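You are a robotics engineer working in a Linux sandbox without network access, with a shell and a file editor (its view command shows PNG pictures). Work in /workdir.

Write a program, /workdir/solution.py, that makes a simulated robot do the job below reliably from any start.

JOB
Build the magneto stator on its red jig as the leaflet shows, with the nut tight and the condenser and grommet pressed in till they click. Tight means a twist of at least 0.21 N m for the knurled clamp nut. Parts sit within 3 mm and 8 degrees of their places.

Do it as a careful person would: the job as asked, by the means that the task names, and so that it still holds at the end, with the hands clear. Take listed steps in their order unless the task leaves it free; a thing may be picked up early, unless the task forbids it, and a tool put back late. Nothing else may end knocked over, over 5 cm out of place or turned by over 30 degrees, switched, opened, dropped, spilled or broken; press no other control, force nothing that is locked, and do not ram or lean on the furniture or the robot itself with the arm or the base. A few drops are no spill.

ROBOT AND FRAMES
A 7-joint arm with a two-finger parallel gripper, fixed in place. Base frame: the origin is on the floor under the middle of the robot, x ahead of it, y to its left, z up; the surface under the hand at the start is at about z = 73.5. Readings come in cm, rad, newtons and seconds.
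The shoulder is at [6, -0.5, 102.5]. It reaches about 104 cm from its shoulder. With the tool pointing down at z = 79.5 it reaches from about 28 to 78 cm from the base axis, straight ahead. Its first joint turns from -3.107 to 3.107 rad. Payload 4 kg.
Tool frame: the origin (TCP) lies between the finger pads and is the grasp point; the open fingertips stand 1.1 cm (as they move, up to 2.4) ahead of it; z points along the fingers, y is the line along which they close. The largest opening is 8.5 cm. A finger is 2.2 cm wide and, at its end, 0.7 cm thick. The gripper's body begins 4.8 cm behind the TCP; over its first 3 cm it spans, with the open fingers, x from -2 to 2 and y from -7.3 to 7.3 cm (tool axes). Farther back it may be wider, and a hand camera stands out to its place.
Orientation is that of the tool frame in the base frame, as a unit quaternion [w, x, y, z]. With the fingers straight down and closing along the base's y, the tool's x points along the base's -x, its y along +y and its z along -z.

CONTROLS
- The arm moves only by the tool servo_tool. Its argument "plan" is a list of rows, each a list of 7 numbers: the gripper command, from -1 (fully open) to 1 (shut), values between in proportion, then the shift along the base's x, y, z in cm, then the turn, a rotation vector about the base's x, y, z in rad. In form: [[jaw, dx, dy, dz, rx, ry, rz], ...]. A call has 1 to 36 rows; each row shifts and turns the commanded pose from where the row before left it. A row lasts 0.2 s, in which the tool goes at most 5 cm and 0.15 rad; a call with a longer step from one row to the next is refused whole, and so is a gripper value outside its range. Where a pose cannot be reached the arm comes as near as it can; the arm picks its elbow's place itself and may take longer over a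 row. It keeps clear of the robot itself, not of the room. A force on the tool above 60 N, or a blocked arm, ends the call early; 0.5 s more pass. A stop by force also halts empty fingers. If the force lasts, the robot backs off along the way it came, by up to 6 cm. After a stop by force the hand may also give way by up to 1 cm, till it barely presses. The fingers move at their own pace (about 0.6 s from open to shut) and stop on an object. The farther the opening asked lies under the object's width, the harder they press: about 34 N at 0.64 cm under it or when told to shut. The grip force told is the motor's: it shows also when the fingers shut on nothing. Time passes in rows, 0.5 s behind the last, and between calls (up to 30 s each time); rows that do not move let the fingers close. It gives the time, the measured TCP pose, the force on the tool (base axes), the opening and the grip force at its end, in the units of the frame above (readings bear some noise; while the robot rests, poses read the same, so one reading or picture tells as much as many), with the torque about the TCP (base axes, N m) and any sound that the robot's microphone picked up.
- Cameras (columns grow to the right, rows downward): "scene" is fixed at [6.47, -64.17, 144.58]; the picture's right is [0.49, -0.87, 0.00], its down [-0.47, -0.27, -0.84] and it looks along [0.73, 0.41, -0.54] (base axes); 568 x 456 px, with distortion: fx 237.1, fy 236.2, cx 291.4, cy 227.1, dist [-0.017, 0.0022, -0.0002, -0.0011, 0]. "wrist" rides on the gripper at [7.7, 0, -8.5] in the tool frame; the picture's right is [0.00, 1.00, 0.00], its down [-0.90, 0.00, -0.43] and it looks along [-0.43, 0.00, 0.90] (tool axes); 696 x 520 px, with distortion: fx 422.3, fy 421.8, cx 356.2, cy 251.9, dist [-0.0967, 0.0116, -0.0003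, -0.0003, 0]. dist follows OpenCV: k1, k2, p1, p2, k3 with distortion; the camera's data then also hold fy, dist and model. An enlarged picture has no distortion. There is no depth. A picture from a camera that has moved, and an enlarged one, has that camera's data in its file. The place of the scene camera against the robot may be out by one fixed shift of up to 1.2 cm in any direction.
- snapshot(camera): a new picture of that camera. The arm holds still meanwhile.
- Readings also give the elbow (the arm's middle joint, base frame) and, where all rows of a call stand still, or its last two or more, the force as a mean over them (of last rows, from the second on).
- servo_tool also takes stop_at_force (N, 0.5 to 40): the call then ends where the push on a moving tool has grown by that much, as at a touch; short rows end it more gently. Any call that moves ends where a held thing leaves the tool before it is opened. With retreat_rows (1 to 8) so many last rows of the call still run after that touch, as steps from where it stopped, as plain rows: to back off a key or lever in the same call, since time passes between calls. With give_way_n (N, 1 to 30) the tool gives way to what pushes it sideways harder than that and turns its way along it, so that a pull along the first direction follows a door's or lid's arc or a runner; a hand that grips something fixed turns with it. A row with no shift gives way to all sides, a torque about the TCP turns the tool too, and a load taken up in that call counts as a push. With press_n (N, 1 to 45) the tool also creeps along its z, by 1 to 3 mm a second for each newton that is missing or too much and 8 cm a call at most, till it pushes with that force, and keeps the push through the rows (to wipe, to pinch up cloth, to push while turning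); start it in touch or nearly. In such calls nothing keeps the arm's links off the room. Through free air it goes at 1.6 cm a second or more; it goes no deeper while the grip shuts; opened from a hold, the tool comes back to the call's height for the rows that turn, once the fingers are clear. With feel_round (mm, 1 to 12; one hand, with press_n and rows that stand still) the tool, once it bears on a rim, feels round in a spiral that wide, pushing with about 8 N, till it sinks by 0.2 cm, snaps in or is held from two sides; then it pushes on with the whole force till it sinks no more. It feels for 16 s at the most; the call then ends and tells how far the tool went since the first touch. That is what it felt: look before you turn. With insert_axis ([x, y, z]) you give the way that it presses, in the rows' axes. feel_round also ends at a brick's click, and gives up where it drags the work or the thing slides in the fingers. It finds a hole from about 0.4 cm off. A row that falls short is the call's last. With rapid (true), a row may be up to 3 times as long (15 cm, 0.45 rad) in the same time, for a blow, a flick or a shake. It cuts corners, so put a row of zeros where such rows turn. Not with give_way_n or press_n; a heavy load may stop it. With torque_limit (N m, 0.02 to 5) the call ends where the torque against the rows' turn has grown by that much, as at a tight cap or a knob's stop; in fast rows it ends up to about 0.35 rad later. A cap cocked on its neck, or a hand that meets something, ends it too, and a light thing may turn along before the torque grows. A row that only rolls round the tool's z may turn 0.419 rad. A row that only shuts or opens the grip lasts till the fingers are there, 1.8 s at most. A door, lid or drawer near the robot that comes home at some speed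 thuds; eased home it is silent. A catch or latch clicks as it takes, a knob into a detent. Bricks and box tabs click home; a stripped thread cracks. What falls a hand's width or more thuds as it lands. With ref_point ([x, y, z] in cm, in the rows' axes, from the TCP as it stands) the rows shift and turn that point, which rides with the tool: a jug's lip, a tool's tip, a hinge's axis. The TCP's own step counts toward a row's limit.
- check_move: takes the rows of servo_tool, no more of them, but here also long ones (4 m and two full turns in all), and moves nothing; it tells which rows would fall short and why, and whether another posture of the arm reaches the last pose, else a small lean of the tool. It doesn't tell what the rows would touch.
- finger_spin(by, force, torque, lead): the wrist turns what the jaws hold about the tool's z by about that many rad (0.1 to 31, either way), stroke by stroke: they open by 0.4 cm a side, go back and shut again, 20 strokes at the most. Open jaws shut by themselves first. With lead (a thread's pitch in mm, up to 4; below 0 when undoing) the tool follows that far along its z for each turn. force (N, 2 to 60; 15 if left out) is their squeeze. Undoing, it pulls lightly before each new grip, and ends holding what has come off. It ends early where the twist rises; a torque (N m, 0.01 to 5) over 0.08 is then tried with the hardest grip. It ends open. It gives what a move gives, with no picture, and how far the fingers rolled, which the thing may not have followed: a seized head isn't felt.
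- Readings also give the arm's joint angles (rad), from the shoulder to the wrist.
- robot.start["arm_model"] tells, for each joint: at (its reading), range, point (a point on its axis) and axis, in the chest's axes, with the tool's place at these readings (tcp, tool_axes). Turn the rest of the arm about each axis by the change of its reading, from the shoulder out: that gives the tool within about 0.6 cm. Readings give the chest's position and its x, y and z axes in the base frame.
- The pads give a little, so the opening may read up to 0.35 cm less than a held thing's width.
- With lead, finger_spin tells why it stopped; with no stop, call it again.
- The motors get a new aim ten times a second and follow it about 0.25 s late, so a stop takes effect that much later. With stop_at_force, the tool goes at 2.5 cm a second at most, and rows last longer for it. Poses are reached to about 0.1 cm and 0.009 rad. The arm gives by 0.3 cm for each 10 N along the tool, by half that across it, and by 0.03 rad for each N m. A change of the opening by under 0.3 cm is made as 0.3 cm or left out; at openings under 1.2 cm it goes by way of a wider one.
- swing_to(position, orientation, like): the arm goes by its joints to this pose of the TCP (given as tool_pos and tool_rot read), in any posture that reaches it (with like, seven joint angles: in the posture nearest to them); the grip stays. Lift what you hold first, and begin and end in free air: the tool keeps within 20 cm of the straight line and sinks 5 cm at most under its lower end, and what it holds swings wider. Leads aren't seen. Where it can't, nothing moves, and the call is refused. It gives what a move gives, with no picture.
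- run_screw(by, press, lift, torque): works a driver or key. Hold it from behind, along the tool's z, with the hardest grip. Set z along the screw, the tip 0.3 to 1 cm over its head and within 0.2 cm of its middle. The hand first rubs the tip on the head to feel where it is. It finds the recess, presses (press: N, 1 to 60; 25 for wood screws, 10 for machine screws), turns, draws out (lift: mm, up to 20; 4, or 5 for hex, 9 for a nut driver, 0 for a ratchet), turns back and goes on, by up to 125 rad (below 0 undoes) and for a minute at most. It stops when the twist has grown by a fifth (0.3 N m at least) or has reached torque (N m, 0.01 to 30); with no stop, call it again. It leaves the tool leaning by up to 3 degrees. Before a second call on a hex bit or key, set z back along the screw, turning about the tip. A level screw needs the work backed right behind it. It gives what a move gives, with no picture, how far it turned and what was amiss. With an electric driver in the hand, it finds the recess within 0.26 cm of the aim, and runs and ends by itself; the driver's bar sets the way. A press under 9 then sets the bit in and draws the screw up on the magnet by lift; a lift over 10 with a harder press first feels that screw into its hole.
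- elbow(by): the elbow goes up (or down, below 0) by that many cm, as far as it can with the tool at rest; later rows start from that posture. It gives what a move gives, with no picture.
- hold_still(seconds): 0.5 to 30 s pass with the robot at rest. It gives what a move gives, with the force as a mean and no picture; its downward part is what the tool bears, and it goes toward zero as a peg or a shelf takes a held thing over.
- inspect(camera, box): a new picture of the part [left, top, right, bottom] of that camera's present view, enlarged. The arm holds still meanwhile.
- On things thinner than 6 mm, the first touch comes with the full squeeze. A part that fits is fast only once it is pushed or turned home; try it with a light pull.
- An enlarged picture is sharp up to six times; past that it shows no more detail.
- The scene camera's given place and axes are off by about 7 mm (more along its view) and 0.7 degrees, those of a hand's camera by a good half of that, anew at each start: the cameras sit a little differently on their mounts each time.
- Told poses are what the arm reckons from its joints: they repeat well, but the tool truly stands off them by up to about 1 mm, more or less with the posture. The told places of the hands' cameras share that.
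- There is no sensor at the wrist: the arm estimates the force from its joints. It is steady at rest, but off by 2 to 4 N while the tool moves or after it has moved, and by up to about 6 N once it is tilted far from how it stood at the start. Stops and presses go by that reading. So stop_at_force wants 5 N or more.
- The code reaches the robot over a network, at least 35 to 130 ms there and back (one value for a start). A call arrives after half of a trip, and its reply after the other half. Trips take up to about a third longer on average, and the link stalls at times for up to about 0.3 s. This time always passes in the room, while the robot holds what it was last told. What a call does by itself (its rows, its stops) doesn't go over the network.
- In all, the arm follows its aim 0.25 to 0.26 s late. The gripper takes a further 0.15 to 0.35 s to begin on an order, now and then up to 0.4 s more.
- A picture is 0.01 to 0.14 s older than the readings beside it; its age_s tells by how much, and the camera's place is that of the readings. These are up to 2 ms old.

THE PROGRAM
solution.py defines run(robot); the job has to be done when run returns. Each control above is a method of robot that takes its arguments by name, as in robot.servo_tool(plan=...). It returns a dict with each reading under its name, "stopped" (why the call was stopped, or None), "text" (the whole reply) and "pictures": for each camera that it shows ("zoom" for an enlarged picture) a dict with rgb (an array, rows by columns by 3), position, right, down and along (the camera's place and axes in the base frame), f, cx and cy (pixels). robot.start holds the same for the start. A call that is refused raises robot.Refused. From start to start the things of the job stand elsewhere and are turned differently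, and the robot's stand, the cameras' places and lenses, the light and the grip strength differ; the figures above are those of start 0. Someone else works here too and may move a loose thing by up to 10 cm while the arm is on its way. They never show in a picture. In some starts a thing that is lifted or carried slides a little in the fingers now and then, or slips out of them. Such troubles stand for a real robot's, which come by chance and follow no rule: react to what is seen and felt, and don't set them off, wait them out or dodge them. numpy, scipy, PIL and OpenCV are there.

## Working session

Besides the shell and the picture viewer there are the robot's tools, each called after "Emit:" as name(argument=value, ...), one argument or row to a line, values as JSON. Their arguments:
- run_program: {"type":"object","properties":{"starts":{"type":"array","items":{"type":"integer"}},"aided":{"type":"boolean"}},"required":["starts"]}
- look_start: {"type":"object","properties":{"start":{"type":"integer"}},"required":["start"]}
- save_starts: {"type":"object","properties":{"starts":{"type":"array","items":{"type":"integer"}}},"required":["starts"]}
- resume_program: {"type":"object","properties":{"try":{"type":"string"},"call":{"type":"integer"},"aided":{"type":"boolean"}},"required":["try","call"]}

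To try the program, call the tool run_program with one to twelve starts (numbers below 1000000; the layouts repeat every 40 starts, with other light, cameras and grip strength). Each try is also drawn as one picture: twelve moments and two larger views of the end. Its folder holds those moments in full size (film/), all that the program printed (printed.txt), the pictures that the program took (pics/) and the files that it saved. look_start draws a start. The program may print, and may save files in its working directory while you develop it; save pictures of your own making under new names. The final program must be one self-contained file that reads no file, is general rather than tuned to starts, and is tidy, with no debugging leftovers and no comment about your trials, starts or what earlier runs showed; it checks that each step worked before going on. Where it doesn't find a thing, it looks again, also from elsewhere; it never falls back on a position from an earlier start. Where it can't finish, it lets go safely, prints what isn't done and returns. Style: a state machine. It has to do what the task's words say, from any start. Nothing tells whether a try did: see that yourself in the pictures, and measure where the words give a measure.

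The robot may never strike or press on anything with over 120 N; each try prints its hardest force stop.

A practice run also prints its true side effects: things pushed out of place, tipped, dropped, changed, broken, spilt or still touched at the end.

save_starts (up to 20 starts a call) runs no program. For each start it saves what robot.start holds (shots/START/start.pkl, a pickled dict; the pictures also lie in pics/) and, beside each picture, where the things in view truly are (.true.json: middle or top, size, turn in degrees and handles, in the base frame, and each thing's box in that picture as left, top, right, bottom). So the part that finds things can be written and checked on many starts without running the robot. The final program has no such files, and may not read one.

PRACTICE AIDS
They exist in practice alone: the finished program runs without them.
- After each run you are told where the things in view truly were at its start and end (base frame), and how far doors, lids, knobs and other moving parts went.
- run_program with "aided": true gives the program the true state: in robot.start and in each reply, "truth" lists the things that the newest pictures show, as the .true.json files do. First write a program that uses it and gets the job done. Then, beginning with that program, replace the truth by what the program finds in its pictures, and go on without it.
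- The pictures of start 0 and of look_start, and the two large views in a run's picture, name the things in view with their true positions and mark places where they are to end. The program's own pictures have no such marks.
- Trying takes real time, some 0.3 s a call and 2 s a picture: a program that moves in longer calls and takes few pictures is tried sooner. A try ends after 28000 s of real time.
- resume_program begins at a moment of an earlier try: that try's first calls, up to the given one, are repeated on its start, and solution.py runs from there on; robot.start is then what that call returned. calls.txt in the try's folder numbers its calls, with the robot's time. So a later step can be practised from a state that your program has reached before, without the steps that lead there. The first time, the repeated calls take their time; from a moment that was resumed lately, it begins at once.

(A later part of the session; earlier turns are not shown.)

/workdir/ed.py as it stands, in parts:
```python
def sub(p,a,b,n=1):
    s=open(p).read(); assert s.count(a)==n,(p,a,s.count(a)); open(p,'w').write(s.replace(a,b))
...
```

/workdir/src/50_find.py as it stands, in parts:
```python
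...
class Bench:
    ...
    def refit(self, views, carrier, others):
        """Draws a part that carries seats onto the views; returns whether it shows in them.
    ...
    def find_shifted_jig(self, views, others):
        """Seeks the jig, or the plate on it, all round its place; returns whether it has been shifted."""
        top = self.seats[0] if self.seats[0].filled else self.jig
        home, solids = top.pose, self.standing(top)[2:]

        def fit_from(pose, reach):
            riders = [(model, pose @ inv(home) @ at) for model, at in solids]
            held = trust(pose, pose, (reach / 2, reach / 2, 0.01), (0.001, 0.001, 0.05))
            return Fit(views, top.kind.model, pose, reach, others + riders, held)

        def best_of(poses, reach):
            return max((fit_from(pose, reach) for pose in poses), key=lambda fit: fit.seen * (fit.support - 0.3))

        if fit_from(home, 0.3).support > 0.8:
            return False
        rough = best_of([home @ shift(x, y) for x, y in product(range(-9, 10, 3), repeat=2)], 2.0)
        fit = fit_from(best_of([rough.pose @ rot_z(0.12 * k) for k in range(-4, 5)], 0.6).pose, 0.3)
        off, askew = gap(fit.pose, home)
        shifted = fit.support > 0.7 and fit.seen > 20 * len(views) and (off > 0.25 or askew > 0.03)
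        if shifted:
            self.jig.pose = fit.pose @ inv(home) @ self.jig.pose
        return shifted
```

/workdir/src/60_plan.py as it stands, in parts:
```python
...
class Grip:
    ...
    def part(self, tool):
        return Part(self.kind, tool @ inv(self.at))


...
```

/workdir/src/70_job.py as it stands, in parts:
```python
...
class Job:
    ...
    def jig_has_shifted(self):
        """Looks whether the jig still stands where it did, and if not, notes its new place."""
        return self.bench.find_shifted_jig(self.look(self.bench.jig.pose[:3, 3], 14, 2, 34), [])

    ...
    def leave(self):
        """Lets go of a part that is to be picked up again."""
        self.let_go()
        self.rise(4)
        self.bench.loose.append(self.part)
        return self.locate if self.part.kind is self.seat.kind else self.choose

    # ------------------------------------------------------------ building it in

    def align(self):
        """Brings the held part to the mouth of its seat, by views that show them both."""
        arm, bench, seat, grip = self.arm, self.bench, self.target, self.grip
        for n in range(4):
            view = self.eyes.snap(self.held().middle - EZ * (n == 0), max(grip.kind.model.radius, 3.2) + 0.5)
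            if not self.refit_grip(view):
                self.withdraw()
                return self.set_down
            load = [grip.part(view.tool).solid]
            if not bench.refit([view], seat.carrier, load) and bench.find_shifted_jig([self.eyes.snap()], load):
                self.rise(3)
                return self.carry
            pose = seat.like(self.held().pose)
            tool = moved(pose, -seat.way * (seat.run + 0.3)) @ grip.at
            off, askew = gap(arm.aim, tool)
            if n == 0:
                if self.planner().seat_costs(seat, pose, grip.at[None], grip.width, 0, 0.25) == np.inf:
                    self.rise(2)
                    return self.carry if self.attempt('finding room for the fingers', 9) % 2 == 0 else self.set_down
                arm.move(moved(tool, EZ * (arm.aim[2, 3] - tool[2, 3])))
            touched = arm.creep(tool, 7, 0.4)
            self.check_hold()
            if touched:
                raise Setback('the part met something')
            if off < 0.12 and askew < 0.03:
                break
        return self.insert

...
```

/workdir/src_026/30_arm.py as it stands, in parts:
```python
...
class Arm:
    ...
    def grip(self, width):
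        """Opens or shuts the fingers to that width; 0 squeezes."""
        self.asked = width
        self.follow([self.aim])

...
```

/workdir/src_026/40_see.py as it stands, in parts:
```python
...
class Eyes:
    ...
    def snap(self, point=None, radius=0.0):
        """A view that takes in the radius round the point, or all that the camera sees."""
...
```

```bash
cd /workdir && cat src/60_plan.py; cat probes/debug.py; cat ed.py; cat q24.py
```

```text
# ---------------------------------------------------------------- planning grips and ways

NOTHING = np.zeros((0, 3))
DETOUR = 6


class Grip:
    """The tool's pose in the frame of the part that it holds, with the opening.

    Only a grip that is square to the part's faces will do for building it in.
    """

    def __init__(self, kind, at, width, square=True):
        self.kind, self.at, self.width, self.square = kind, at, width, square

    def part(self, tool):
        return Part(self.kind, tool @ inv(self.at))


def grips_round(pinch, angle):
    """Tool poses, in a part's frame, that hold two faces from this angle; and how poorly each does."""
    at, width, a, b = pinch
    faces = apply(rot_y(-angle), np.mgrid[-a:a:5j, 0:1, -b:b:9j].reshape(3, -1).T)
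    aside, deep = np.meshgrid([0, 0.3, -0.3, 0.6, -0.6, 0.85, -0.85], np.arange(-0.3, 1.45, 0.1))
    aside, deep = aside.reshape(-1, 1), deep.reshape(-1, 1)
    cover = (np.clip((1.1 - abs(faces[:, 0] - aside)) / 0.15, 0, 1) *
             np.clip((deep - faces[:, 2]) / 0.1, 0, 1)).mean(1)
    costs = 3 * (1 - cover) ** 2 + 0.2 * abs(aside[:, 0]) + 0.8 * aside[:, 0] ** 4 + 0.3 * abs(deep[:, 0] - faces[:, 2].max() - 0.2)
    good = np.flatnonzero(cover > 0.22)
    return np.array([at @ rot_y(angle) @ shift(aside[k, 0], 0, deep[k, 0] - tip(width)) for k in good]), costs[good]


class Planner:
    """Chooses grips, places and ways that keep the hand clear of all that is known."""

    def __init__(self, arm, bench, target=None):
        self.arm, self.bench, self.relief = arm, bench, bench.relief(target)

    def stand_costs(self, tools, width, play, caution=1.0, leeway=0.0):
        """What it costs to have the hand at each of some poses that lie close together.

        With leeway the fingers may, at a high cost, pass close by things and stop that much short on them.
        """
        first = tools[0]
        if not (self.arm.reaches(first) and self.arm.reaches(moved(first, 6 * EZ))):
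            return np.full(len(tools), np.inf)
        body = HAND_BODY @ first[:3, :3].T
        body = body[body[:, 2] + first[2, 3] < self.relief.at(body + first[:3, 3], 2.5) + 3]
        pts = finger_points(round(width, 1), play) @ first[:3, :3].T + tools[:, None, :3, 3]
        close = self.relief.room(pts, 0.1) < 0.1
        free = self.relief.room(pts) > 0.1 - leeway if leeway else ~close
        if len(body):
            free &= self.relief.room(body + tools[:, None, :3, 3], 0.9) > 0.6 - leeway
        cramped = sum(self.relief.room(pts, grow) < high for grow, high in ((0.1, 0.18), (0.2, 0.1), (0.4, 0.1)))
        return np.where(free, 0.35 * caution * cramped + 2 * close, np.inf)

    def handiest(self, tools):
        """Of some poses for the empty hand, the one that is the easiest to take."""
        return min(tools, key=lambda T: min(self.stand_costs(T[None], self.arm.asked, 0)[0], 9) +
                   20 * (not self.arm.reaches(T)) + 0.2 * self.arm.effort(T) + 0.3 * self.arm.awkward(T))

    def seat_poses(self, seat, grip):
        """The poses in which a part that is held so may go into its seat."""
        turns = [spin @ same for spin in (SPINS if seat.kind.is_round else SPINS[:1]) for same in seat.kind.same]
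        return [pose for pose in (seat.pose @ T for T in turns) if tilt_of(pose @ grip) < seat.tilt]

    def seat_costs(self, seat, pose, grips, width, play=0.3, leeway=0.0):
        tools = moved(pose, -seat.way * seat.spare) @ grips
        costs = self.stand_costs(tools, width, play, 0.4, leeway) + 0.8 * tilt_of(tools[0]) / max(seat.tilt, 0.2)
        if seat.kind is NUT:
            costs += np.where(norm((tools[:, :3, 3] - seat.middle)[:, :2]) > 0.15, np.inf, 0)
        if seat.kind in COILS:
            costs += 0 if abs(tools[0, :3, 1] @ seat.way) < 0.3 else np.inf
            costs += self.stand_costs(moved(pose, -seat.way * seat.run) @ grips, width, 0, 0.2, leeway)
        return costs + 0.3 * self.arm.awkward(tools[0])

    def rests(self, kind, grips, width):
        """For each way of setting the part down from these grips: its turn, the flips left, drops and costs."""
        tool = grips[0, :3, :3]
        for axis, flips in kind.ways_to_lie(tool[:, 2]):
            if abs(axis @ tool[:, 1]) < 0.5 and axis @ tool[:, 2] > np.cos(MOST_TILT):
                floor = (kind.model.corners @ axis).max() - grips[:, :3, 3] @ axis
                drops = np.maximum((finger_points(round(width, 1), 0.45) @ (axis @ tool)).max() + 0.15 - floor, 0)
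                fits = drops < (0.9 if flips else {PEG: 0.01, GROMMET: 0.45, CONDENSER: 0.2}.get(kind, 0.9))
                fits &= kind is not PEG or flips > 0 or axis @ tool[:, 2] > 0.95
                fits &= (HAND_BODY @ (axis @ tool)).max() + 0.7 < floor + drops
                costs = DETOUR * (flips + 1) + 2.5 * drops + 2 * (1 - axis @ tool[:, 2])
                yield frame(turn=turn_between(axis, -EZ)), flips, drops, np.where(fits, costs, np.inf)

    def use_costs(self, seat, kind, grips, width):
        """What each grip costs once the part is up: in its seat, or else at a stop on the way there."""
        costs = [np.full(len(grips), np.inf)] + [rest[3] for rest in self.rests(kind, grips, width)]
        if seat:
            costs += [self.seat_costs(seat, pose, grips, width) for pose in self.seat_poses(seat, grips[0])]
        for hole in self.bench.stopovers(kind)[::2] if tilt_of(grips[0]) > 0.2 else ():
            costs += [self.seat_costs(hole, pose, grips, width) + DETOUR for pose in self.seat_poses(hole, grips[0])[::2]]
        return np.min(costs, 0)

    def pick(self, part, seat, shunned=(), least=np.inf):
        """The best grip on the part, if one costs under least, and the play to give the fingers."""
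        kind, options, tables = part.kind, [], {}
        level = np.arctan2(part.pose[2, 1], part.pose[2, 0])
        for n, (at, width, _, _) in enumerate(kind.pinches):
            for spin in SPINS if kind.is_round or kind.is_wide else SPINS[::12]:
                spin = rot_z(level * kind.is_round) @ spin
                spin = spin if kind.is_round or kind.is_wide else at @ spin @ inv(at)
                slope = abs((part.pose @ spin @ at)[2, 1])
                for angle in np.arange(72 if slope < 0.5 else 0):
                    tool = part.pose @ spin @ at @ rot_y(angle * PI / 36)
                    if tilt_of(tool) < MOST_TILT and self.arm.reaches(moved(tool, -2 * tool[:3, 2])):
                        cost = slope + 0.5 * tilt_of(tool) + 0.08 * self.arm.effort(tool)
                        cost += 2 * sum(gap(tool, T)[1] < 0.4 for T in shunned if gap(tool, T)[0] < 4)
                        options.append((cost + 0.3 * self.arm.awkward(tool), n, angle, spin))
        best = None
        for cost, n, angle, spin in sorted(options, key=lambda option: option[0]):
            if cost > least:
                break
            width, key = kind.pinches[n][1], (n, angle, kind.is_round or spin.tobytes())
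            if (n, angle) not in tables:
                tables[n, angle] = grips_round(kind.pinches[n], angle * PI / 36)
            grips, costs = tables[n, angle]
            if key not in tables:
                tables[key] = self.use_costs(seat, kind, spin @ grips, width)
            costs = cost + costs + tables[key]
            grips, costs = spin @ grips[costs < least], costs[costs < least]
            for play, extra in ((0.55, 0), (0.25, 0.7)) if len(grips) else ():
                total = costs + extra + self.stand_costs(part.pose @ grips, width, play)
                if total.min() < least:
                    best, least = (Grip(kind, grips[total.argmin()], width), play), total.min()
        return best

    def clutch(self, part, shunned=()):
        """Any hold that has room and is good enough to move the part, square to its faces or not."""
        pts, options = apply(part.pose, part.kind.model.corners), []
        slides = np.array([shift(x, 0, z) for x in (0, 0.3, -0.3, 0.6, -0.6) for z in (0.3, 0.15, 0)])
        for yaw, lean, heel in product(np.arange(36) * PI / 18, np.arange(-5, 6) * 0.15, (0, 0.22, -0.22)):
            T = upright(part.middle, yaw) @ rot_x(heel) @ rot_y(lean)
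            own = apply(inv(T), pts)
            a, b = (own[side > side.max() - 0.1] for side in (own[:, 1], -own[:, 1]))
            width, deep = np.ptp(own[:, 1]), max(a[:, 2].min(), b[:, 2].min(), -0.4) + 0.1
            skew = norm(np.maximum(np.maximum(a.min(0) - b.max(0), b.min(0) - a.max(0)), 0)[::2]) / width
            if skew < 0.45:
                middle = (a.mean(0) + b.mean(0)) / 2
                tools = T @ shift(middle[0], middle[1], deep - tip(width)) @ slides
                costs = self.stand_costs(tools, width, 0.2) + np.repeat([0, 0.2, 0.2, 0.6, 0.6], 3)
                costs += np.tile([0, 0.3, 0.8], 5) + 4 * skew + tilt_of(T) + 2 * abs(heel)
                tool = tools[costs.argmin()]
                again = sum(gap(tool, U)[1] < 0.3 and gap(tool, U)[0] < 4 for U in shunned)
                options.append((costs.min() + 2 * again + 0.08 * self.arm.effort(tool), tool, width))
        cost, tool, width = min(options, key=lambda option: option[0])
        return (Grip(part.kind, inv(part.pose) @ tool, width, False), 0.2) if cost < np.inf else None

    def drag(self, part, rng):
        """Where to set the shut fingertips on the part, and the shift that takes it out into the open."""
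        pts, options = apply(part.pose, part.kind.model.skin[0]), []
        top = pts[pts[:, 2] > pts[:, 2].max() - 0.15].mean(0) + EZ * (tip(0) + 0.1)
        slides = np.array([shift(x, y) for x in (0, 0.5, -0.5) for y in (0, 0.4, -0.4)])
        for way, yaw in product([spin[:3, 0] for spin in SPINS], np.arange(12) * PI / 6):
            if min(self.relief.room(pts + far * way) for far in (0.5, 1.5, 2.5)) > min(self.relief.room(pts), 0) - 0.2:
                tools = upright(top, yaw) @ slides
                costs = sum(self.stand_costs(shift(*far * way) @ tools, 0, 0, 0.3, 0.1) for far in (0, 1.2, 2.5))
                costs += norm(slides[:, :3, 3]) + 0.08 * self.arm.effort(tools[0]) + 0.5 * rng.random()
                costs += sum(self.relief.room(pts + 1.5 * way, grow) < -0.3 for grow in (0.3, 0.6, 0.9, 1.2, 1.5))
                options.append((costs.min(), tools[costs.argmin()], 2.5 * way))
        cost, tool, way = min(options, key=lambda option: option[0], default=(np.inf, None, None))
        return (tool, way) if cost < np.inf else None

    def entry(self, seats, grip):
        """The seat that the held part can best go into as it is held, and its pose in there."""
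        options = [(self.seat_costs(seat, pose, grip.at[None], grip.width, 0.3, 0.12)[0] +
                    0.08 * self.arm.effort(pose @ grip.at), seat, pose)
                   for seat in seats if seat.kind is grip.kind and grip.square for pose in self.seat_poses(seat, grip.at)]
        options = [option for option in options if option[0] < np.inf]
        return min(options, key=lambda option: option[0])[1:] if options else None

    def free_spots(self, radius):
        """Level places with that much room round them, well apart, each with its cost."""
        spots = apply(self.bench.board, np.mgrid[-24:13:2, -28:29:2, 0:1].reshape(3, -1).T)
        spots[:, 2] = self.relief.at(spots)
        costs = 0.02 * norm(spots - self.arm.pose[:3, 3])
        costs += 0.08 * abs(norm((spots - self.arm.shoulder)[:, :2]) - 54)
        costs += sum(self.relief.at(spots, grow) > spots[:, 2] + 0.1 for grow in (4, 7))
        chosen = []
        for k in np.argsort(costs):
            if (len(chosen) < 16 and spots[k, 2] < self.relief.table + 1.1 and self.relief.level_round(spots[k], radius)
                    and all(norm(spots[k] - spot) > 5 for _, spot in chosen)):
                chosen.append((costs[k], spots[k]))
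        return chosen

    def rest_pose(self, grip, seat):
        """A pose in which to let the held part go, such that it can be taken on from there, and its drop."""
        kind, options = grip.kind, []
        spots = self.free_spots(kind.model.radius + 2)
        for turn, flips, (drop,), (cost,) in self.rests(kind, grip.at[None], grip.width):
            lying = turn @ frame(-kind.model.middle)
            lying = moved(lying, -EZ * apply(lying, kind.model.corners)[:, 2].min())
            for (extra, spot), spin in product(spots, SPINS[::2]):
                pose, outward = moved(spin @ lying, spot), unit((spot - self.arm.shoulder)[:2])
                T = moved(pose, EZ * drop) @ grip.at
                extra += self.stand_costs(T[None], grip.width, 0.45)[0] + abs(pose[:2, 2] @ outward)
                if extra < np.inf:
                    extra += 0.1 * self.arm.effort(T) + 0.3 * self.arm.awkward(T)
                    options.append((min(cost, 30 + drop) + extra, flips, pose, drop))
        tried = []
        for _, flips, pose, drop in sorted(options, key=lambda option: option[0]):
            if len(tried) < 30 and all(gap(pose, T)[0] > 7 or gap(pose, T)[1] > 0.6 for T, _ in tried):
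                tried.append((pose, drop))
                if not seat or self.pick(Part(kind, pose), seat, least=DETOUR * (flips + 1) - 0.3):
                    return pose, drop
        return tried[0] if tried else None

    def clear(self, poses, load, width):
        """Whether hand and load keep well clear all along these poses."""
        pts = np.vstack([HAND_BODY, finger_points(round(width, 1), 0.3)[::3], load])
        return all(self.relief.room(at, 2.5) > 0.9 and at[:, 2].min() > self.relief.table + 4.4
                   for at in (apply(T, pts) for T in poses))

    def route(self, goal, load=NOTHING):
        """Poses that lead up, across and down to the goal, clear of everything; or None."""
        start, roll = self.arm.aim, self.arm.roll
        middle = (start[:3, 3] + goal[:3, 3]) / 2
        inward = unit((self.arm.shoulder - middle) * (1, 1, 0))
        width = max(self.arm.width, self.arm.asked)
        for back in (None, 4, 12):
            low, high = sorted([start[2, 3], goal[2, 3]])
            for z in [*(high + np.array([0, 2, 4, 6.5, 10, 14, 19])), *np.arange(low, high, 1.5)[::-1]]:
                stops = [moved(T, EZ * max(z - T[2, 3], 0)) for T in (start, goal)]
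                if back:
                    yaw = yaw_and_lean(self.arm.between(start, roll, goal)[0](0.5))[0]
                    stops.insert(1, upright(np.r_[(middle + back * inward)[:2], z], yaw))
                across = self.arm.path(stops[1:], (stops[0], roll))
                if all(self.arm.passes(T) for T in across) and self.clear([stops[0], *across], load, width):
                    return self.arm.path([T for T, U in zip([*stops, goal], [start, *stops]) if max(gap(T, U)) > 0.005])
        return None

    def outlooks(self, eyes, point, distance):
        """Tool poses from which the point shows, the handiest first."""
        bearing = np.arctan2(*(point - self.arm.shoulder)[1::-1])
        options = []
        for yaw in bearing + 0.3 + np.arange(12) * PI / 6:
            for slant in (0.3, 0.55, 0.8, 1.0):
                for side in (-0.25, 0, 0.25):
                    T = eyes.viewpoint(point, yaw, distance, slant, side)
                    cost = 0.03 * gap(T, self.arm.pose)[0] + 2 * abs(slant - 0.52) + 0.5 * abs(side)
                    if self.arm.reaches(T):
                        options.append((cost + 0.35 * self.arm.effort(T) + 0.3 * self.arm.awkward(T), T))
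        ranked, below = [], point - self.bench.jig.pose[:3, 3]
        for cost, T in options:
            way = unit((T @ eyes.mount)[:3, 3] - point)
            if self.bench.seats[0].filled and below[2] < 0:
                cost += 2 * np.clip(RIM + 2 - norm(below - way * below[2] / way[2]), 0, 3)
            hidden = self.relief.room(point + way * np.arange(2.2, 15, 0.3)[:, None], 0.4) < 0.3
            if self.clear([T], NOTHING, OPEN):
                ranked.append((cost + 3 * hidden, T, way))
        return ranked


# ======== development harness (not part of the final program)
import os, time, re, pickle, traceback
np.set_printoptions(suppress=True, precision=2, linewidth=200)
_START = int(re.findall(r'start(\d+)', os.getcwd())[-1]) if re.findall(r'start(\d+)', os.getcwd()) else -1
_LOG = open('log.txt', 'w', buffering=1)
_T = dict(t=0.0, n=0, pic=0, calls=0, t0=time.time(), job=None)
def log(*a):
    _T['lines'] = _T.get('lines', 0) + 1
    if _T['lines'] > 12000: raise RuntimeError('log cap')
    print('%6.1f' % _T['t'], *a, file=_LOG)
def _jig(p):
    j = _T['job']
    return apply(inv(j.bench.board), p) if j and j.bench else np.asarray(p)
_KEYS = set()
class _Robot:
    def __init__(s, r): s.r, s.start, s.Refused = r, r.start, r.Refused
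    def __getattr__(s, name):
        def call(**k):
            _T['calls'] += 1
            r = getattr(s.r, name)(**k)
            if name in ('inspect', 'snapshot'): return r
            _T['t'] = r.get('time_s', _T['t'])
            o = {a: (np.round(b, 2) if a == 'insert_axis' else b) for a, b in k.items() if a != 'plan'}
            tx = r['text']
            extra = ' | '.join(l for l in tx.split('\n') if l.strip() and not re.match(r'(time_s|tool_pos|tool_rot|contact_force|moment|grip_width|finger_force|joint angles|elbow|chest)', l))
            if 'tool_pos' in r:
                log('    #%d %s %d' % (_T['calls'], name[:6], len(k.get('plan', []))), o or '', _jig(r['tool_pos']), 'F', np.round(r['contact_force'], 0), 'w', r['grip_width'], 'e%.0f' % r['elbow'][2], 'q7 %.1f' % r['joint angles'][6], extra[:420])
            return r
        return call
_fit0 = Fit.__init__
def _fit(self, views, model, pose, reach, others=(), held=None):
    import sys
    who = sys._getframe(1).f_code.co_name
    _fit0(self, views, model, pose, reach, others, held)
    if who in ('fit_from', 'polish', 'calibrate', '<listcomp>', 'find_leaflet', 'lay_flat', '<genexpr>'): return
    _T['n'] += 1
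    a, b = apply(pose, model.middle), apply(self.pose, model.middle)
    R = views[0].tool[:3, :3] if who == 'refit_grip' else np.eye(3)
    log('   fit%d %s sup %.2f seen %.0f' % (_T['n'], who, self.support, self.seen), 'shift', (b - a) @ R, 'turn', np.degrees(turn_of(self.pose @ inv(pose)) @ R).round(1))
    ims = []
    for v, e, sc in zip(views, self.edges, self.scores):
        im = (255 * (v.rgb[..., ::-1] / 255.) ** 0.8).astype(np.uint8).copy()
        for (u, w), s in zip(e.uv, sc): cv2.circle(im, (int(u * 8), int(w * 8)), 9, (0, 255, 0) if s > .15 else (0, 0, 255), -1, cv2.LINE_AA, 3)
        cv2.putText(im, '%d %s' % (_T['n'], who), (5, 25), 0, 0.9, (0, 255, 255), 2); ims.append(cv2.resize(im, (696, 520)))
    os.makedirs('fit', exist_ok=True); cv2.imwrite('fit/%03d.jpg' % _T['n'], np.hstack(ims[:2]))
Fit.__init__ = _fit
def _desc(p): return '%s %s t%.0f s%.0f/%.2f' % (p.kind.name, _jig(p.middle).round(1), np.degrees(np.arccos(np.clip(p.pose[2, 2], -1, 1))), getattr(p, 'score', 0), getattr(p, 'support', 0))
_study0 = Bench.study
def _study(self, views, point, radius, *a, **k):
    r = _study0(self, views, point, radius, *a, **k)
    if r or len(views) > 1: log('   study', '; '.join(_desc(p) for p in r))
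    return r
Bench.study = _study
_stu1 = Bench.study_stator
def _stu(self, views):
    r = _stu1(self, views); log('   study stator', '; '.join(_desc(p) for p in r)); return r
Bench.study_stator = _stu
_pick0 = Planner.pick
def _pick(self, part, seat, *a, **k):
    r = _pick0(self, part, seat, *a, **k)
    if r and 'least' not in k:
        g = r[0]; pin = [q for q in part.kind.pinches if q[1] == g.width][0]; o = apply(inv(g.at), pin[0][:3, 3]); T = part.pose @ g.at
        log('   plan w%.2f tilt%.0f cam%s u%.2f d%.2f play%.2f' % (g.width, np.degrees(tilt_of(T)), 'hi' if T[2, 0] > 0 else 'lo', o[0], tip(g.width) - o[2], r[1]))
    return r
Planner.pick = _pick
_cl0 = Planner.clutch
def _cl(self, part, *a):
    r = _cl0(self, part, *a); log('   clutch', r and ('w%.2f tilt%.0f' % (r[0].width, np.degrees(tilt_of(part.pose @ r[0].at))), r[0].at[:3, 1])); return r
Planner.clutch = _cl
def _wrap(name):
    f = getattr(Job, name)
    def g(self):
        log(name.upper(), self.seat.kind.name if self.seat else '', self.trouble if name in ('recover', 'give_up') else '', 'p%d' % _T['pic'], '(real %.0f cpu %.0f)' % (time.time() - _T['t0'], time.process_time()) if name == 'next_seat' else '')
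        _dump()
        if _T['t'] > _CAP: raise RuntimeError('time cap')
        try:
            return f(self)
        except (ValueError, cv2.error):
            log('Error', traceback.format_exc()); raise
    g.__name__ = name
    setattr(Job, name, g)
for _n, _f in list(vars(Job).items()):
    if callable(_f) and _f.__code__.co_argcount == 1 and _n not in ('run', 'held', 'check_hold', 'holds', 'withdraw', 'enter', 'click_home', 'jig_has_shifted'): _wrap(_n)
_snap0 = Eyes.snap
def _snap(self, *a, **k):
    v = _snap0(self, *a, **k); _T['pic'] += 1
    j = _T['job']; _VIEWS.append((_T['pic'], _T['t'], v.pose, v.tool, v.width))
    return v
_VIEWS = []
Eyes.snap = _snap
def _dump():
    j = _T['job']
    if j.bench:
        B = j.bench
        _STATES.append(dict(t=_T['t'], pic=_T['pic'], jig=B.jig.pose, board=B.board, leaflet=B.leaflet, colour=B.colour, mount=j.eyes.mount, loose=[(p.kind.name, p.pose) for p in B.loose], lumps=[(p.kind.name, p.pose) for p in B.lumps],
            seats=[(s.kind.name, s.at, s.filled) for s in B.seats], seat=B.seats.index(j.seat) if j.seat in B.seats else None, part=j.part and (j.part.kind.name, j.part.pose), grip=j.grip and (j.grip.kind.name, j.grip.at, j.grip.width), tool=j.arm.pose, roll=j.arm.roll))
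        pickle.dump(dict(states=_STATES, views=_VIEWS), open('state.pkl', 'wb'))
_STATES = []
_SKIP = {}
_ns = Job.next_seat
def _next(self):
    if not hasattr(self, 'cut'):
        self.cut = True; log('   loose', Counter(p.kind.name for p in self.bench.loose), 'lumps', [_desc(p) for p in self.bench.lumps])
        self.bench.seats = [s for k, s in enumerate(self.bench.seats) if k not in _SKIP.get(_START, ())]
    return _ns(self)
Job.next_seat = _next
def run(robot):
    job = _T['job'] = Job(_Robot(robot))
    try:
        job.run()
    except Exception as e:
        log(traceback.format_exc()); print(repr(e)[:150])
    print('filled', sum(s.filled for s in job.bench.seats) if job.bench else 0, 'sim %.0f real %.0f cpu %.0f' % (_T['t'], time.time() - _T['t0'], time.process_time()))
_DROPS = 0
_fol0 = Arm.follow
def _fol(self, poses, **o):
    import sys
    j = _T['job']
    if _DROPS and j and j.grip and j.target is j.seat and sys._getframe(2).f_code.co_name == 'carry':
        rng = _T.setdefault('rng', np.random.default_rng(_START))
        if 'drops' not in _T:
            S = j.bench.seats
            _T['drops'] = [S[k] for k in rng.choice(np.arange(2, len(S)), _DROPS, replace=False)]
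        near = [k for k, T in enumerate(poses) if norm(_jig(j.grip.part(T).middle)[:2]) < 8]
        if j.seat in _T['drops'] and near:
            _T['drops'].remove(j.seat)
            _fol0(self, poses[:rng.choice(near) + 1])
            log('DROP', j.seat.kind.name, _jig(j.held().middle), 'p%d' % _T['pic'])
            self.grip(j.grip.width + 1.2); self.grip(0)
            raise Setback('test drop')
    return _fol0(self, poses, **o)
Arm.follow = _fol
_att0 = Job.attempt
def _att(self, what, most):
    return _att0(self, what, min(most, 3) if _DROPS and what == 'searching everywhere' else most)
Job.attempt = _att
_gu0 = Job.give_up
def _gu(self):
    _gu0(self)
    if _DROPS and self.seat and self.seat.kind not in (PLATE, CORE) and _T['t'] < _CAP:
        self.bench.seats.remove(self.seat); self.grip = None
        return self.next_seat
Job.give_up = _gu
_CAP = 2500
_SHIFTS = 0
def _shifty(name):
    f = getattr(Job, name)
    def g(self):
        if _SHIFTS:
            rng = _T.setdefault('rng2', np.random.default_rng(_START + 1))
            if 'shifts' not in _T:
                S = self.bench.seats
                _T['shifts'] = [(S[k], rng.choice(['carry', 'check'])) for k in rng.choice(len(S), _SHIFTS, replace=False)]
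            if (self.seat, name) in _T['shifts']:
                _T['shifts'].remove((self.seat, name))
                a, r, t = rng.uniform(0, 2 * PI), rng.choice([0.1, 1.2, 2.5, 5, 8]), rng.uniform(-0.35, 0.35) * rng.integers(2)
                _T['true'] = self.bench.jig.pose
                self.bench.jig.pose = self.bench.jig.pose @ shift(r * np.cos(a), r * np.sin(a)) @ rot_z(t)
                log('SHIFT', self.seat.kind.name, name, r, round(t, 2))
        return f(self)
    g.__name__ = name
    setattr(Job, name, g)
_shifty('carry'); _shifty('check')
_fs0 = Bench.find_shifted_jig
def _fs(self, views, others):
    t = time.process_time(); r = _fs0(self, views, others)
    log('   SHIFTED?', r, 'p%d' % _T['pic'], 'cpu %.1f' % (time.process_time() - t), np.round(step_between(_T['true'], self.jig.pose), 2) if 'true' in _T else '')
    return r
Bench.find_shifted_jig = _fs
def sub(p,a,b,n=1):
    s=open(p).read(); assert s.count(a)==n,(p,a,s.count(a)); open(p,'w').write(s.replace(a,b))
G,T,A,S,F,P,J=['/workdir/src/'+x for x in ('10_geo.py','20_things.py','30_arm.py','40_see.py','50_find.py','60_plan.py','70_job.py')]
D='/workdir/probes/debug.py'
import re,glob,numpy as np
from collections import Counter
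C=Counter()
for f in sorted(glob.glob('runs/02[2-69]_start*/log.txt')):
    L=open(f).read().split('\n'); plan=''
    for i,l in enumerate(L):
        if 'plan w' in l: plan=l.split('plan')[1]
        if re.search(r'INSERT \w+ coil',l):
            st=[]
            for m in L[i+1:]:
                if re.match(r'\s*[\d.]+ [A-Z]',m): break
                if "'stop_at_force': 7" in m:
                    p=np.array(re.search(r'\} \[([^\]]*)\]',m).group(1).split(),float); st.append('%.2f%s'%(np.hypot(*p[:2]),'F' if 'FORCE' in m else ''))
            C[len(st)]+=1
            if len(st)>1: print(f[5:-8],l[:7],plan,' '.join(st))
print(C)
```

```bash
cd /workdir && cat > /tmp/e1.py <<'EOF'
from ed import *
sub(F,"top = self.seats[0] if self.seats[0].filled else self.jig","top = self.seats[0] if self.seats[0].filled or self.seats[0].tried else self.jig")
sub(J,"""            if not bench.refit([view], seat.carrier, load) and bench.find_shifted_jig([self.eyes.snap()], load):
""","""            shows = bench.refit([view], seat.carrier, load) or grip.kind.is_wide
            if not shows and bench.find_shifted_jig([self.eyes.snap()], load):
""")
sub(J,"""        self.bench.loose.append(self.part)
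        return self.locate if self.part.kind is self.seat.kind else self.choose
""","""        self.bench.loose.append(self.part)
        if self.tries[self.seat, 'fitting it']:
            self.jig_has_shifted()
        return self.locate if self.part.kind is self.seat.kind else self.choose
""")
EOF
PYTHONPATH=/workdir python3 /tmp/e1.py; python3 q24.py | tail -90
```

```text
022_start11  469.9   w2.80 tilt0 camhi u-0.00 d0.90 play0.55 5.96 5.96 5.95 5.94 4.55
022_start11  665.1   w2.80 tilt0 camhi u-0.00 d0.40 play0.55 6.20 5.33
022_start11  714.3   w2.80 tilt0 camhi u0.00 d-0.20 play0.55 6.00 6.06 6.21 5.97 6.25 5.91 5.98 6.25 6.02
022_start11  753.5   w2.80 tilt0 camhi u0.00 d-0.20 play0.55 6.29 6.00 6.03 6.31 6.26 4.73
022_start13  621.6   w2.80 tilt0 camlo u0.00 d0.50 play0.55 5.97 5.99 5.99 5.97 4.65
022_start13  729.1   w2.80 tilt0 camhi u-0.60 d0.50 play0.55 6.87 5.52
022_start15  679.3   w2.80 tilt0 camhi u-0.00 d0.50 play0.55 6.02 6.04 6.04 6.29 6.06 6.02 4.71
022_start15  855.3   w2.80 tilt0 camhi u-0.00 d0.50 play0.55 5.93 5.92 5.96 5.90 4.62
022_start16  447.9   w2.80 tilt0 camlo u-0.00 d-0.10 play0.25 5.93 4.64
022_start16  676.4   w2.80 tilt0 camhi u0.00 d0.50 play0.55 6.31 6.10 6.37 6.34 6.34 6.09 6.10 6.33 6.34
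022_start16  716.2   w2.80 tilt0 camhi u0.00 d0.50 play0.55 6.13 6.38 6.41 6.35 6.35 4.97
022_start16  804.0   w2.80 tilt0 camhi u-0.00 d0.50 play0.55 6.11 6.36 6.35 6.28 6.31 6.12 6.11 6.33 6.35
022_start16  841.4   w2.80 tilt0 camhi u-0.00 d0.50 play0.55 6.07 6.32 6.31 6.32 6.31 6.06 6.09 6.29 6.07
022_start16  880.0   w2.80 tilt0 camhi u-0.00 d0.50 play0.55 6.34 6.10 6.36 6.34 6.33 6.09 6.11 6.33 6.33
022_start17  499.6   w2.80 tilt0 camhi u0.00 d0.10 play0.55 5.80 5.83 5.79 4.41
022_start17  584.1   w2.80 tilt0 camlo u0.00 d0.60 play0.55 6.31 6.29 4.83
022_start17  635.4   w2.80 tilt0 camlo u-0.00 d0.00 play0.55 5.84 5.90 6.10 4.53
022_start17  691.2   w2.80 tilt0 camlo u-0.00 d0.50 play0.55 5.94 4.80
022_start17  786.9   w2.80 tilt0 camhi u-0.00 d0.50 play0.55 6.09 4.74
022_start18  481.9   w2.80 tilt0 camlo u-0.00 d0.50 play0.55 5.98 4.58
022_start18  590.4   w2.80 tilt0 camlo u0.00 d0.50 play0.55 5.96 4.72
022_start18  716.5   w2.80 tilt0 camhi u-0.00 d0.50 play0.55 6.10 6.31 6.31 6.31 6.33 6.06 6.29 6.31 6.33
022_start20  456.9   w2.80 tilt0 camhi u-0.00 d0.90 play0.55 6.37 6.34 6.34 6.35 6.37 6.34 6.35 6.34 6.33
022_start20  506.9   w2.80 tilt0 camhi u-0.00 d0.90 play0.55 6.39 6.37 6.36 6.38 6.38 6.36 6.36 6.37 6.38
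022_start20  556.3   w2.80 tilt0 camhi u-0.00 d0.90 play0.55 6.35 6.36 6.38 6.34 6.33 6.38 6.33 6.36 6.36
022_start20  634.6   w2.80 tilt0 camhi u0.00 d0.90 play0.55 5.71 5.95 5.69 5.94 5.69 5.75 5.94 5.68 5.93
022_start20  678.7   w2.80 tilt0 camhi u0.00 d0.90 play0.55 5.94 5.72 5.72 5.95 5.89 5.72 5.92 5.93 5.91
022_start20  722.3   w2.80 tilt0 camhi u0.00 d0.90 play0.55 5.69 5.71 5.94 5.96 5.72 5.68 5.90 5.67 5.90
022_start20  795.4   w2.80 tilt0 camlo u0.00 d0.90 play0.55 5.80 6.06 5.79 5.81 6.01 5.77 6.03 5.77 6.00
022_start20  840.7   w2.80 tilt0 camlo u0.00 d0.90 play0.55 5.76 6.00 5.73 5.99 5.97 5.75 5.97 5.97 5.97
022_start20  888.0   w2.80 tilt0 camlo u0.00 d0.90 play0.55 5.76 6.01 5.74 5.99 5.80 5.77 5.97 5.97 5.98
022_start6  503.6   w2.80 tilt0 camhi u-0.00 d0.90 play0.55 5.99 4.74
022_start6  650.4   w2.80 tilt0 camhi u0.00 d-0.20 play0.55 5.97 4.80
022_start6  786.7   w2.80 tilt0 camlo u-0.00 d-0.30 play0.55 5.98 4.74
022_start8  564.1   w2.80 tilt0 camhi u-0.00 d0.40 play0.55 5.95 6.06 6.03 6.06 6.31 6.01 4.64
024_start21  472.2   w2.80 tilt0 camhi u-0.60 d0.60 play0.55 6.75 5.36
024_start21  657.9   w2.80 tilt0 camhi u0.60 d0.50 play0.55 6.55 6.62 6.60 6.58 5.37
024_start22  740.5   w2.80 tilt0 camhi u-0.00 d0.50 play0.55 6.05 4.77
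024_start23  632.3   w2.80 tilt0 camhi u-0.00 d0.40 play0.55 6.07 6.31 6.08 6.06 6.03 6.31 6.30 6.03 6.02
024_start23  668.9   w2.80 tilt0 camhi u-0.00 d0.40 play0.55 6.29 6.31 6.07 6.04 6.28 6.28 6.30 6.03 4.65
024_start23  859.9   w2.80 tilt0 camhi u0.30 d0.40 play0.55 5.74 5.97 5.77 5.72 4.24
024_start24  430.3   w2.80 tilt0 camlo u-0.60 d0.60 play0.55 5.27 5.26 5.26 3.99
024_start24  593.7   w2.80 tilt0 camhi u0.00 d0.60 play0.55 6.06 4.79
024_start24  869.6   w2.80 tilt0 camhi u-0.00 d0.50 play0.55 6.03 6.04 6.07 6.07 6.30 6.00 4.88
024_start26  625.8   w2.80 tilt0 camhi u0.00 d0.40 play0.55 6.06 6.30 6.06 6.05 6.04 6.03 6.29 6.04 4.85
024_start26  701.5   w2.80 tilt0 camhi u0.00 d0.30 play0.55 5.99 5.99 5.99 6.24 5.95 5.95 5.99 5.98 5.99
024_start26  785.7   w2.80 tilt0 camhi u-0.00 d-0.10 play0.55 6.09 6.11 4.93
024_start27  469.1   w2.80 tilt5 camlo u-0.60 d0.40 play0.25 6.98 5.48
024_start27  587.5   w2.80 tilt0 camhi u-0.00 d-0.30 play0.55 6.06 4.78
024_start27  710.7   w2.80 tilt0 camhi u-0.60 d0.50 play0.55 6.66 5.39
024_start28  478.5   w2.80 tilt0 camlo u-0.00 d0.60 play0.55 5.97 5.97 4.61
024_start28  589.3   w2.80 tilt0 camhi u0.00 d0.50 play0.55 5.98 5.97 6.00 5.97 5.97 5.96 6.21 5.97 4.60
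024_start30  775.8   w2.80 tilt5 camhi u-0.00 d0.50 play0.55 5.97 5.95 5.95 5.95 4.62
025_start31  958.5   w2.80 tilt0 camhi u-0.00 d0.10 play0.55 6.17 6.20 6.19 6.40 6.43 6.18 4.97
025_start32  494.3   w2.80 tilt0 camhi u-0.00 d0.60 play0.55 6.03 4.69
025_start32  540.9   w2.80 tilt0 camhi u0.00 d0.60 play0.55 6.10 6.08 6.12 6.12 4.61
025_start32  795.1   w2.80 tilt0 camlo u-0.00 d0.10 play0.55 6.07 6.02 6.28 6.07 6.30 6.06 6.04 6.30 6.27
025_start32  836.1   w2.80 tilt0 camlo u-0.00 d0.10 play0.55 6.05 6.07 6.32 6.29 6.30 6.05 6.00 6.29 6.26
025_start32  874.8   w2.80 tilt0 camlo u-0.00 d0.10 play0.55 6.09 4.82
025_start37  682.3   w2.80 tilt0 camlo u0.00 d0.60 play0.55 6.09 6.11 6.16 6.10 4.73
025_start37  968.9   w2.80 tilt0 camlo u-0.00 d0.50 play0.55 6.16 4.93
025_start38  651.0   w2.80 tilt0 camlo u0.00 d0.20 play0.55 5.98 4.61
025_start38 1122.4   w2.80 tilt0 camhi u0.30 d0.10 play0.55 5.97 4.50
025_start39  542.6   w2.80 tilt0 camhi u0.00 d0.20 play0.55 6.17 4.75
025_start40  458.1   w2.80 tilt0 camlo u0.00 d0.90 play0.55 6.01 6.01 6.01 4.67
025_start40  710.4   w2.80 tilt0 camhi u-0.00 d-0.10 play0.55 6.08 6.05 4.71
026_start41  620.9   w2.80 tilt0 camlo u-0.00 d0.50 play0.55 6.00 6.04 6.27 6.02 6.26 6.05 6.03 6.26 6.26
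026_start41  655.2   w2.80 tilt0 camlo u-0.00 d0.50 play0.55 6.02 5.99 6.26 6.03 6.26 6.28 6.02 6.27 6.26
026_start41  690.0   w2.80 tilt0 camlo u-0.00 d0.50 play0.55 6.07 4.58
026_start41  830.0   w2.80 tilt5 camlo u0.00 d-0.20 play0.55 6.17 6.20 6.18 6.16 6.41 6.17 4.98
026_start43  671.0   w2.80 tilt0 camlo u0.00 d0.50 play0.55 6.08 4.78
026_start43  896.2   w2.80 tilt0 camlo u-0.00 d0.50 play0.55 6.10 6.32 6.07 6.09 4.72
026_start45  433.5   w2.80 tilt0 camhi u-0.00 d0.90 play0.55 6.05 4.60
026_start45  516.0   w2.80 tilt0 camlo u-0.00 d0.50 play0.55 5.96 5.96 5.99 4.61
026_start45  807.2   w2.80 tilt0 camhi u-0.00 d0.40 play0.55 6.09 6.31 6.07 6.34 4.67
026_start73  604.1   w2.80 tilt10 camhi u-0.00 d0.30 play0.55 6.38 6.62 6.38 6.38 5.10
026_start73  756.6   w2.80 tilt0 camlo u-0.00 d0.50 play0.55 5.97 4.69
026_start76  650.3   w2.80 tilt0 camhi u-0.00 d0.40 play0.55 6.07 6.07 6.09 6.11 4.79
029_start44  499.9   w2.80 tilt0 camhi u-0.30 d0.10 play0.25 5.74 5.76 5.62 5.75 5.76 5.74 4.33
029_start71  654.8   w2.80 tilt0 camhi u-0.00 d-0.10 play0.55 6.01 6.03 6.25 6.04 6.25 5.99 6.01 6.25 6.23
029_start71  696.2   w2.80 tilt0 camhi u-0.00 d-0.10 play0.55 5.98 5.98 6.07 5.98 6.26 5.96 5.99 6.25 6.24
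029_start71  739.1   w2.80 tilt0 camhi u-0.00 d-0.10 play0.55 5.97 5.99 6.23 6.21 6.24 6.18 6.23 6.24 6.22
029_start71  928.3   w2.80 tilt0 camhi u0.00 d0.50 play0.55 6.00 4.81
Counter({1: 137, 2: 27, 9: 27, 5: 12, 7: 6, 4: 5, 3: 4, 6: 2, 0: 1})
```

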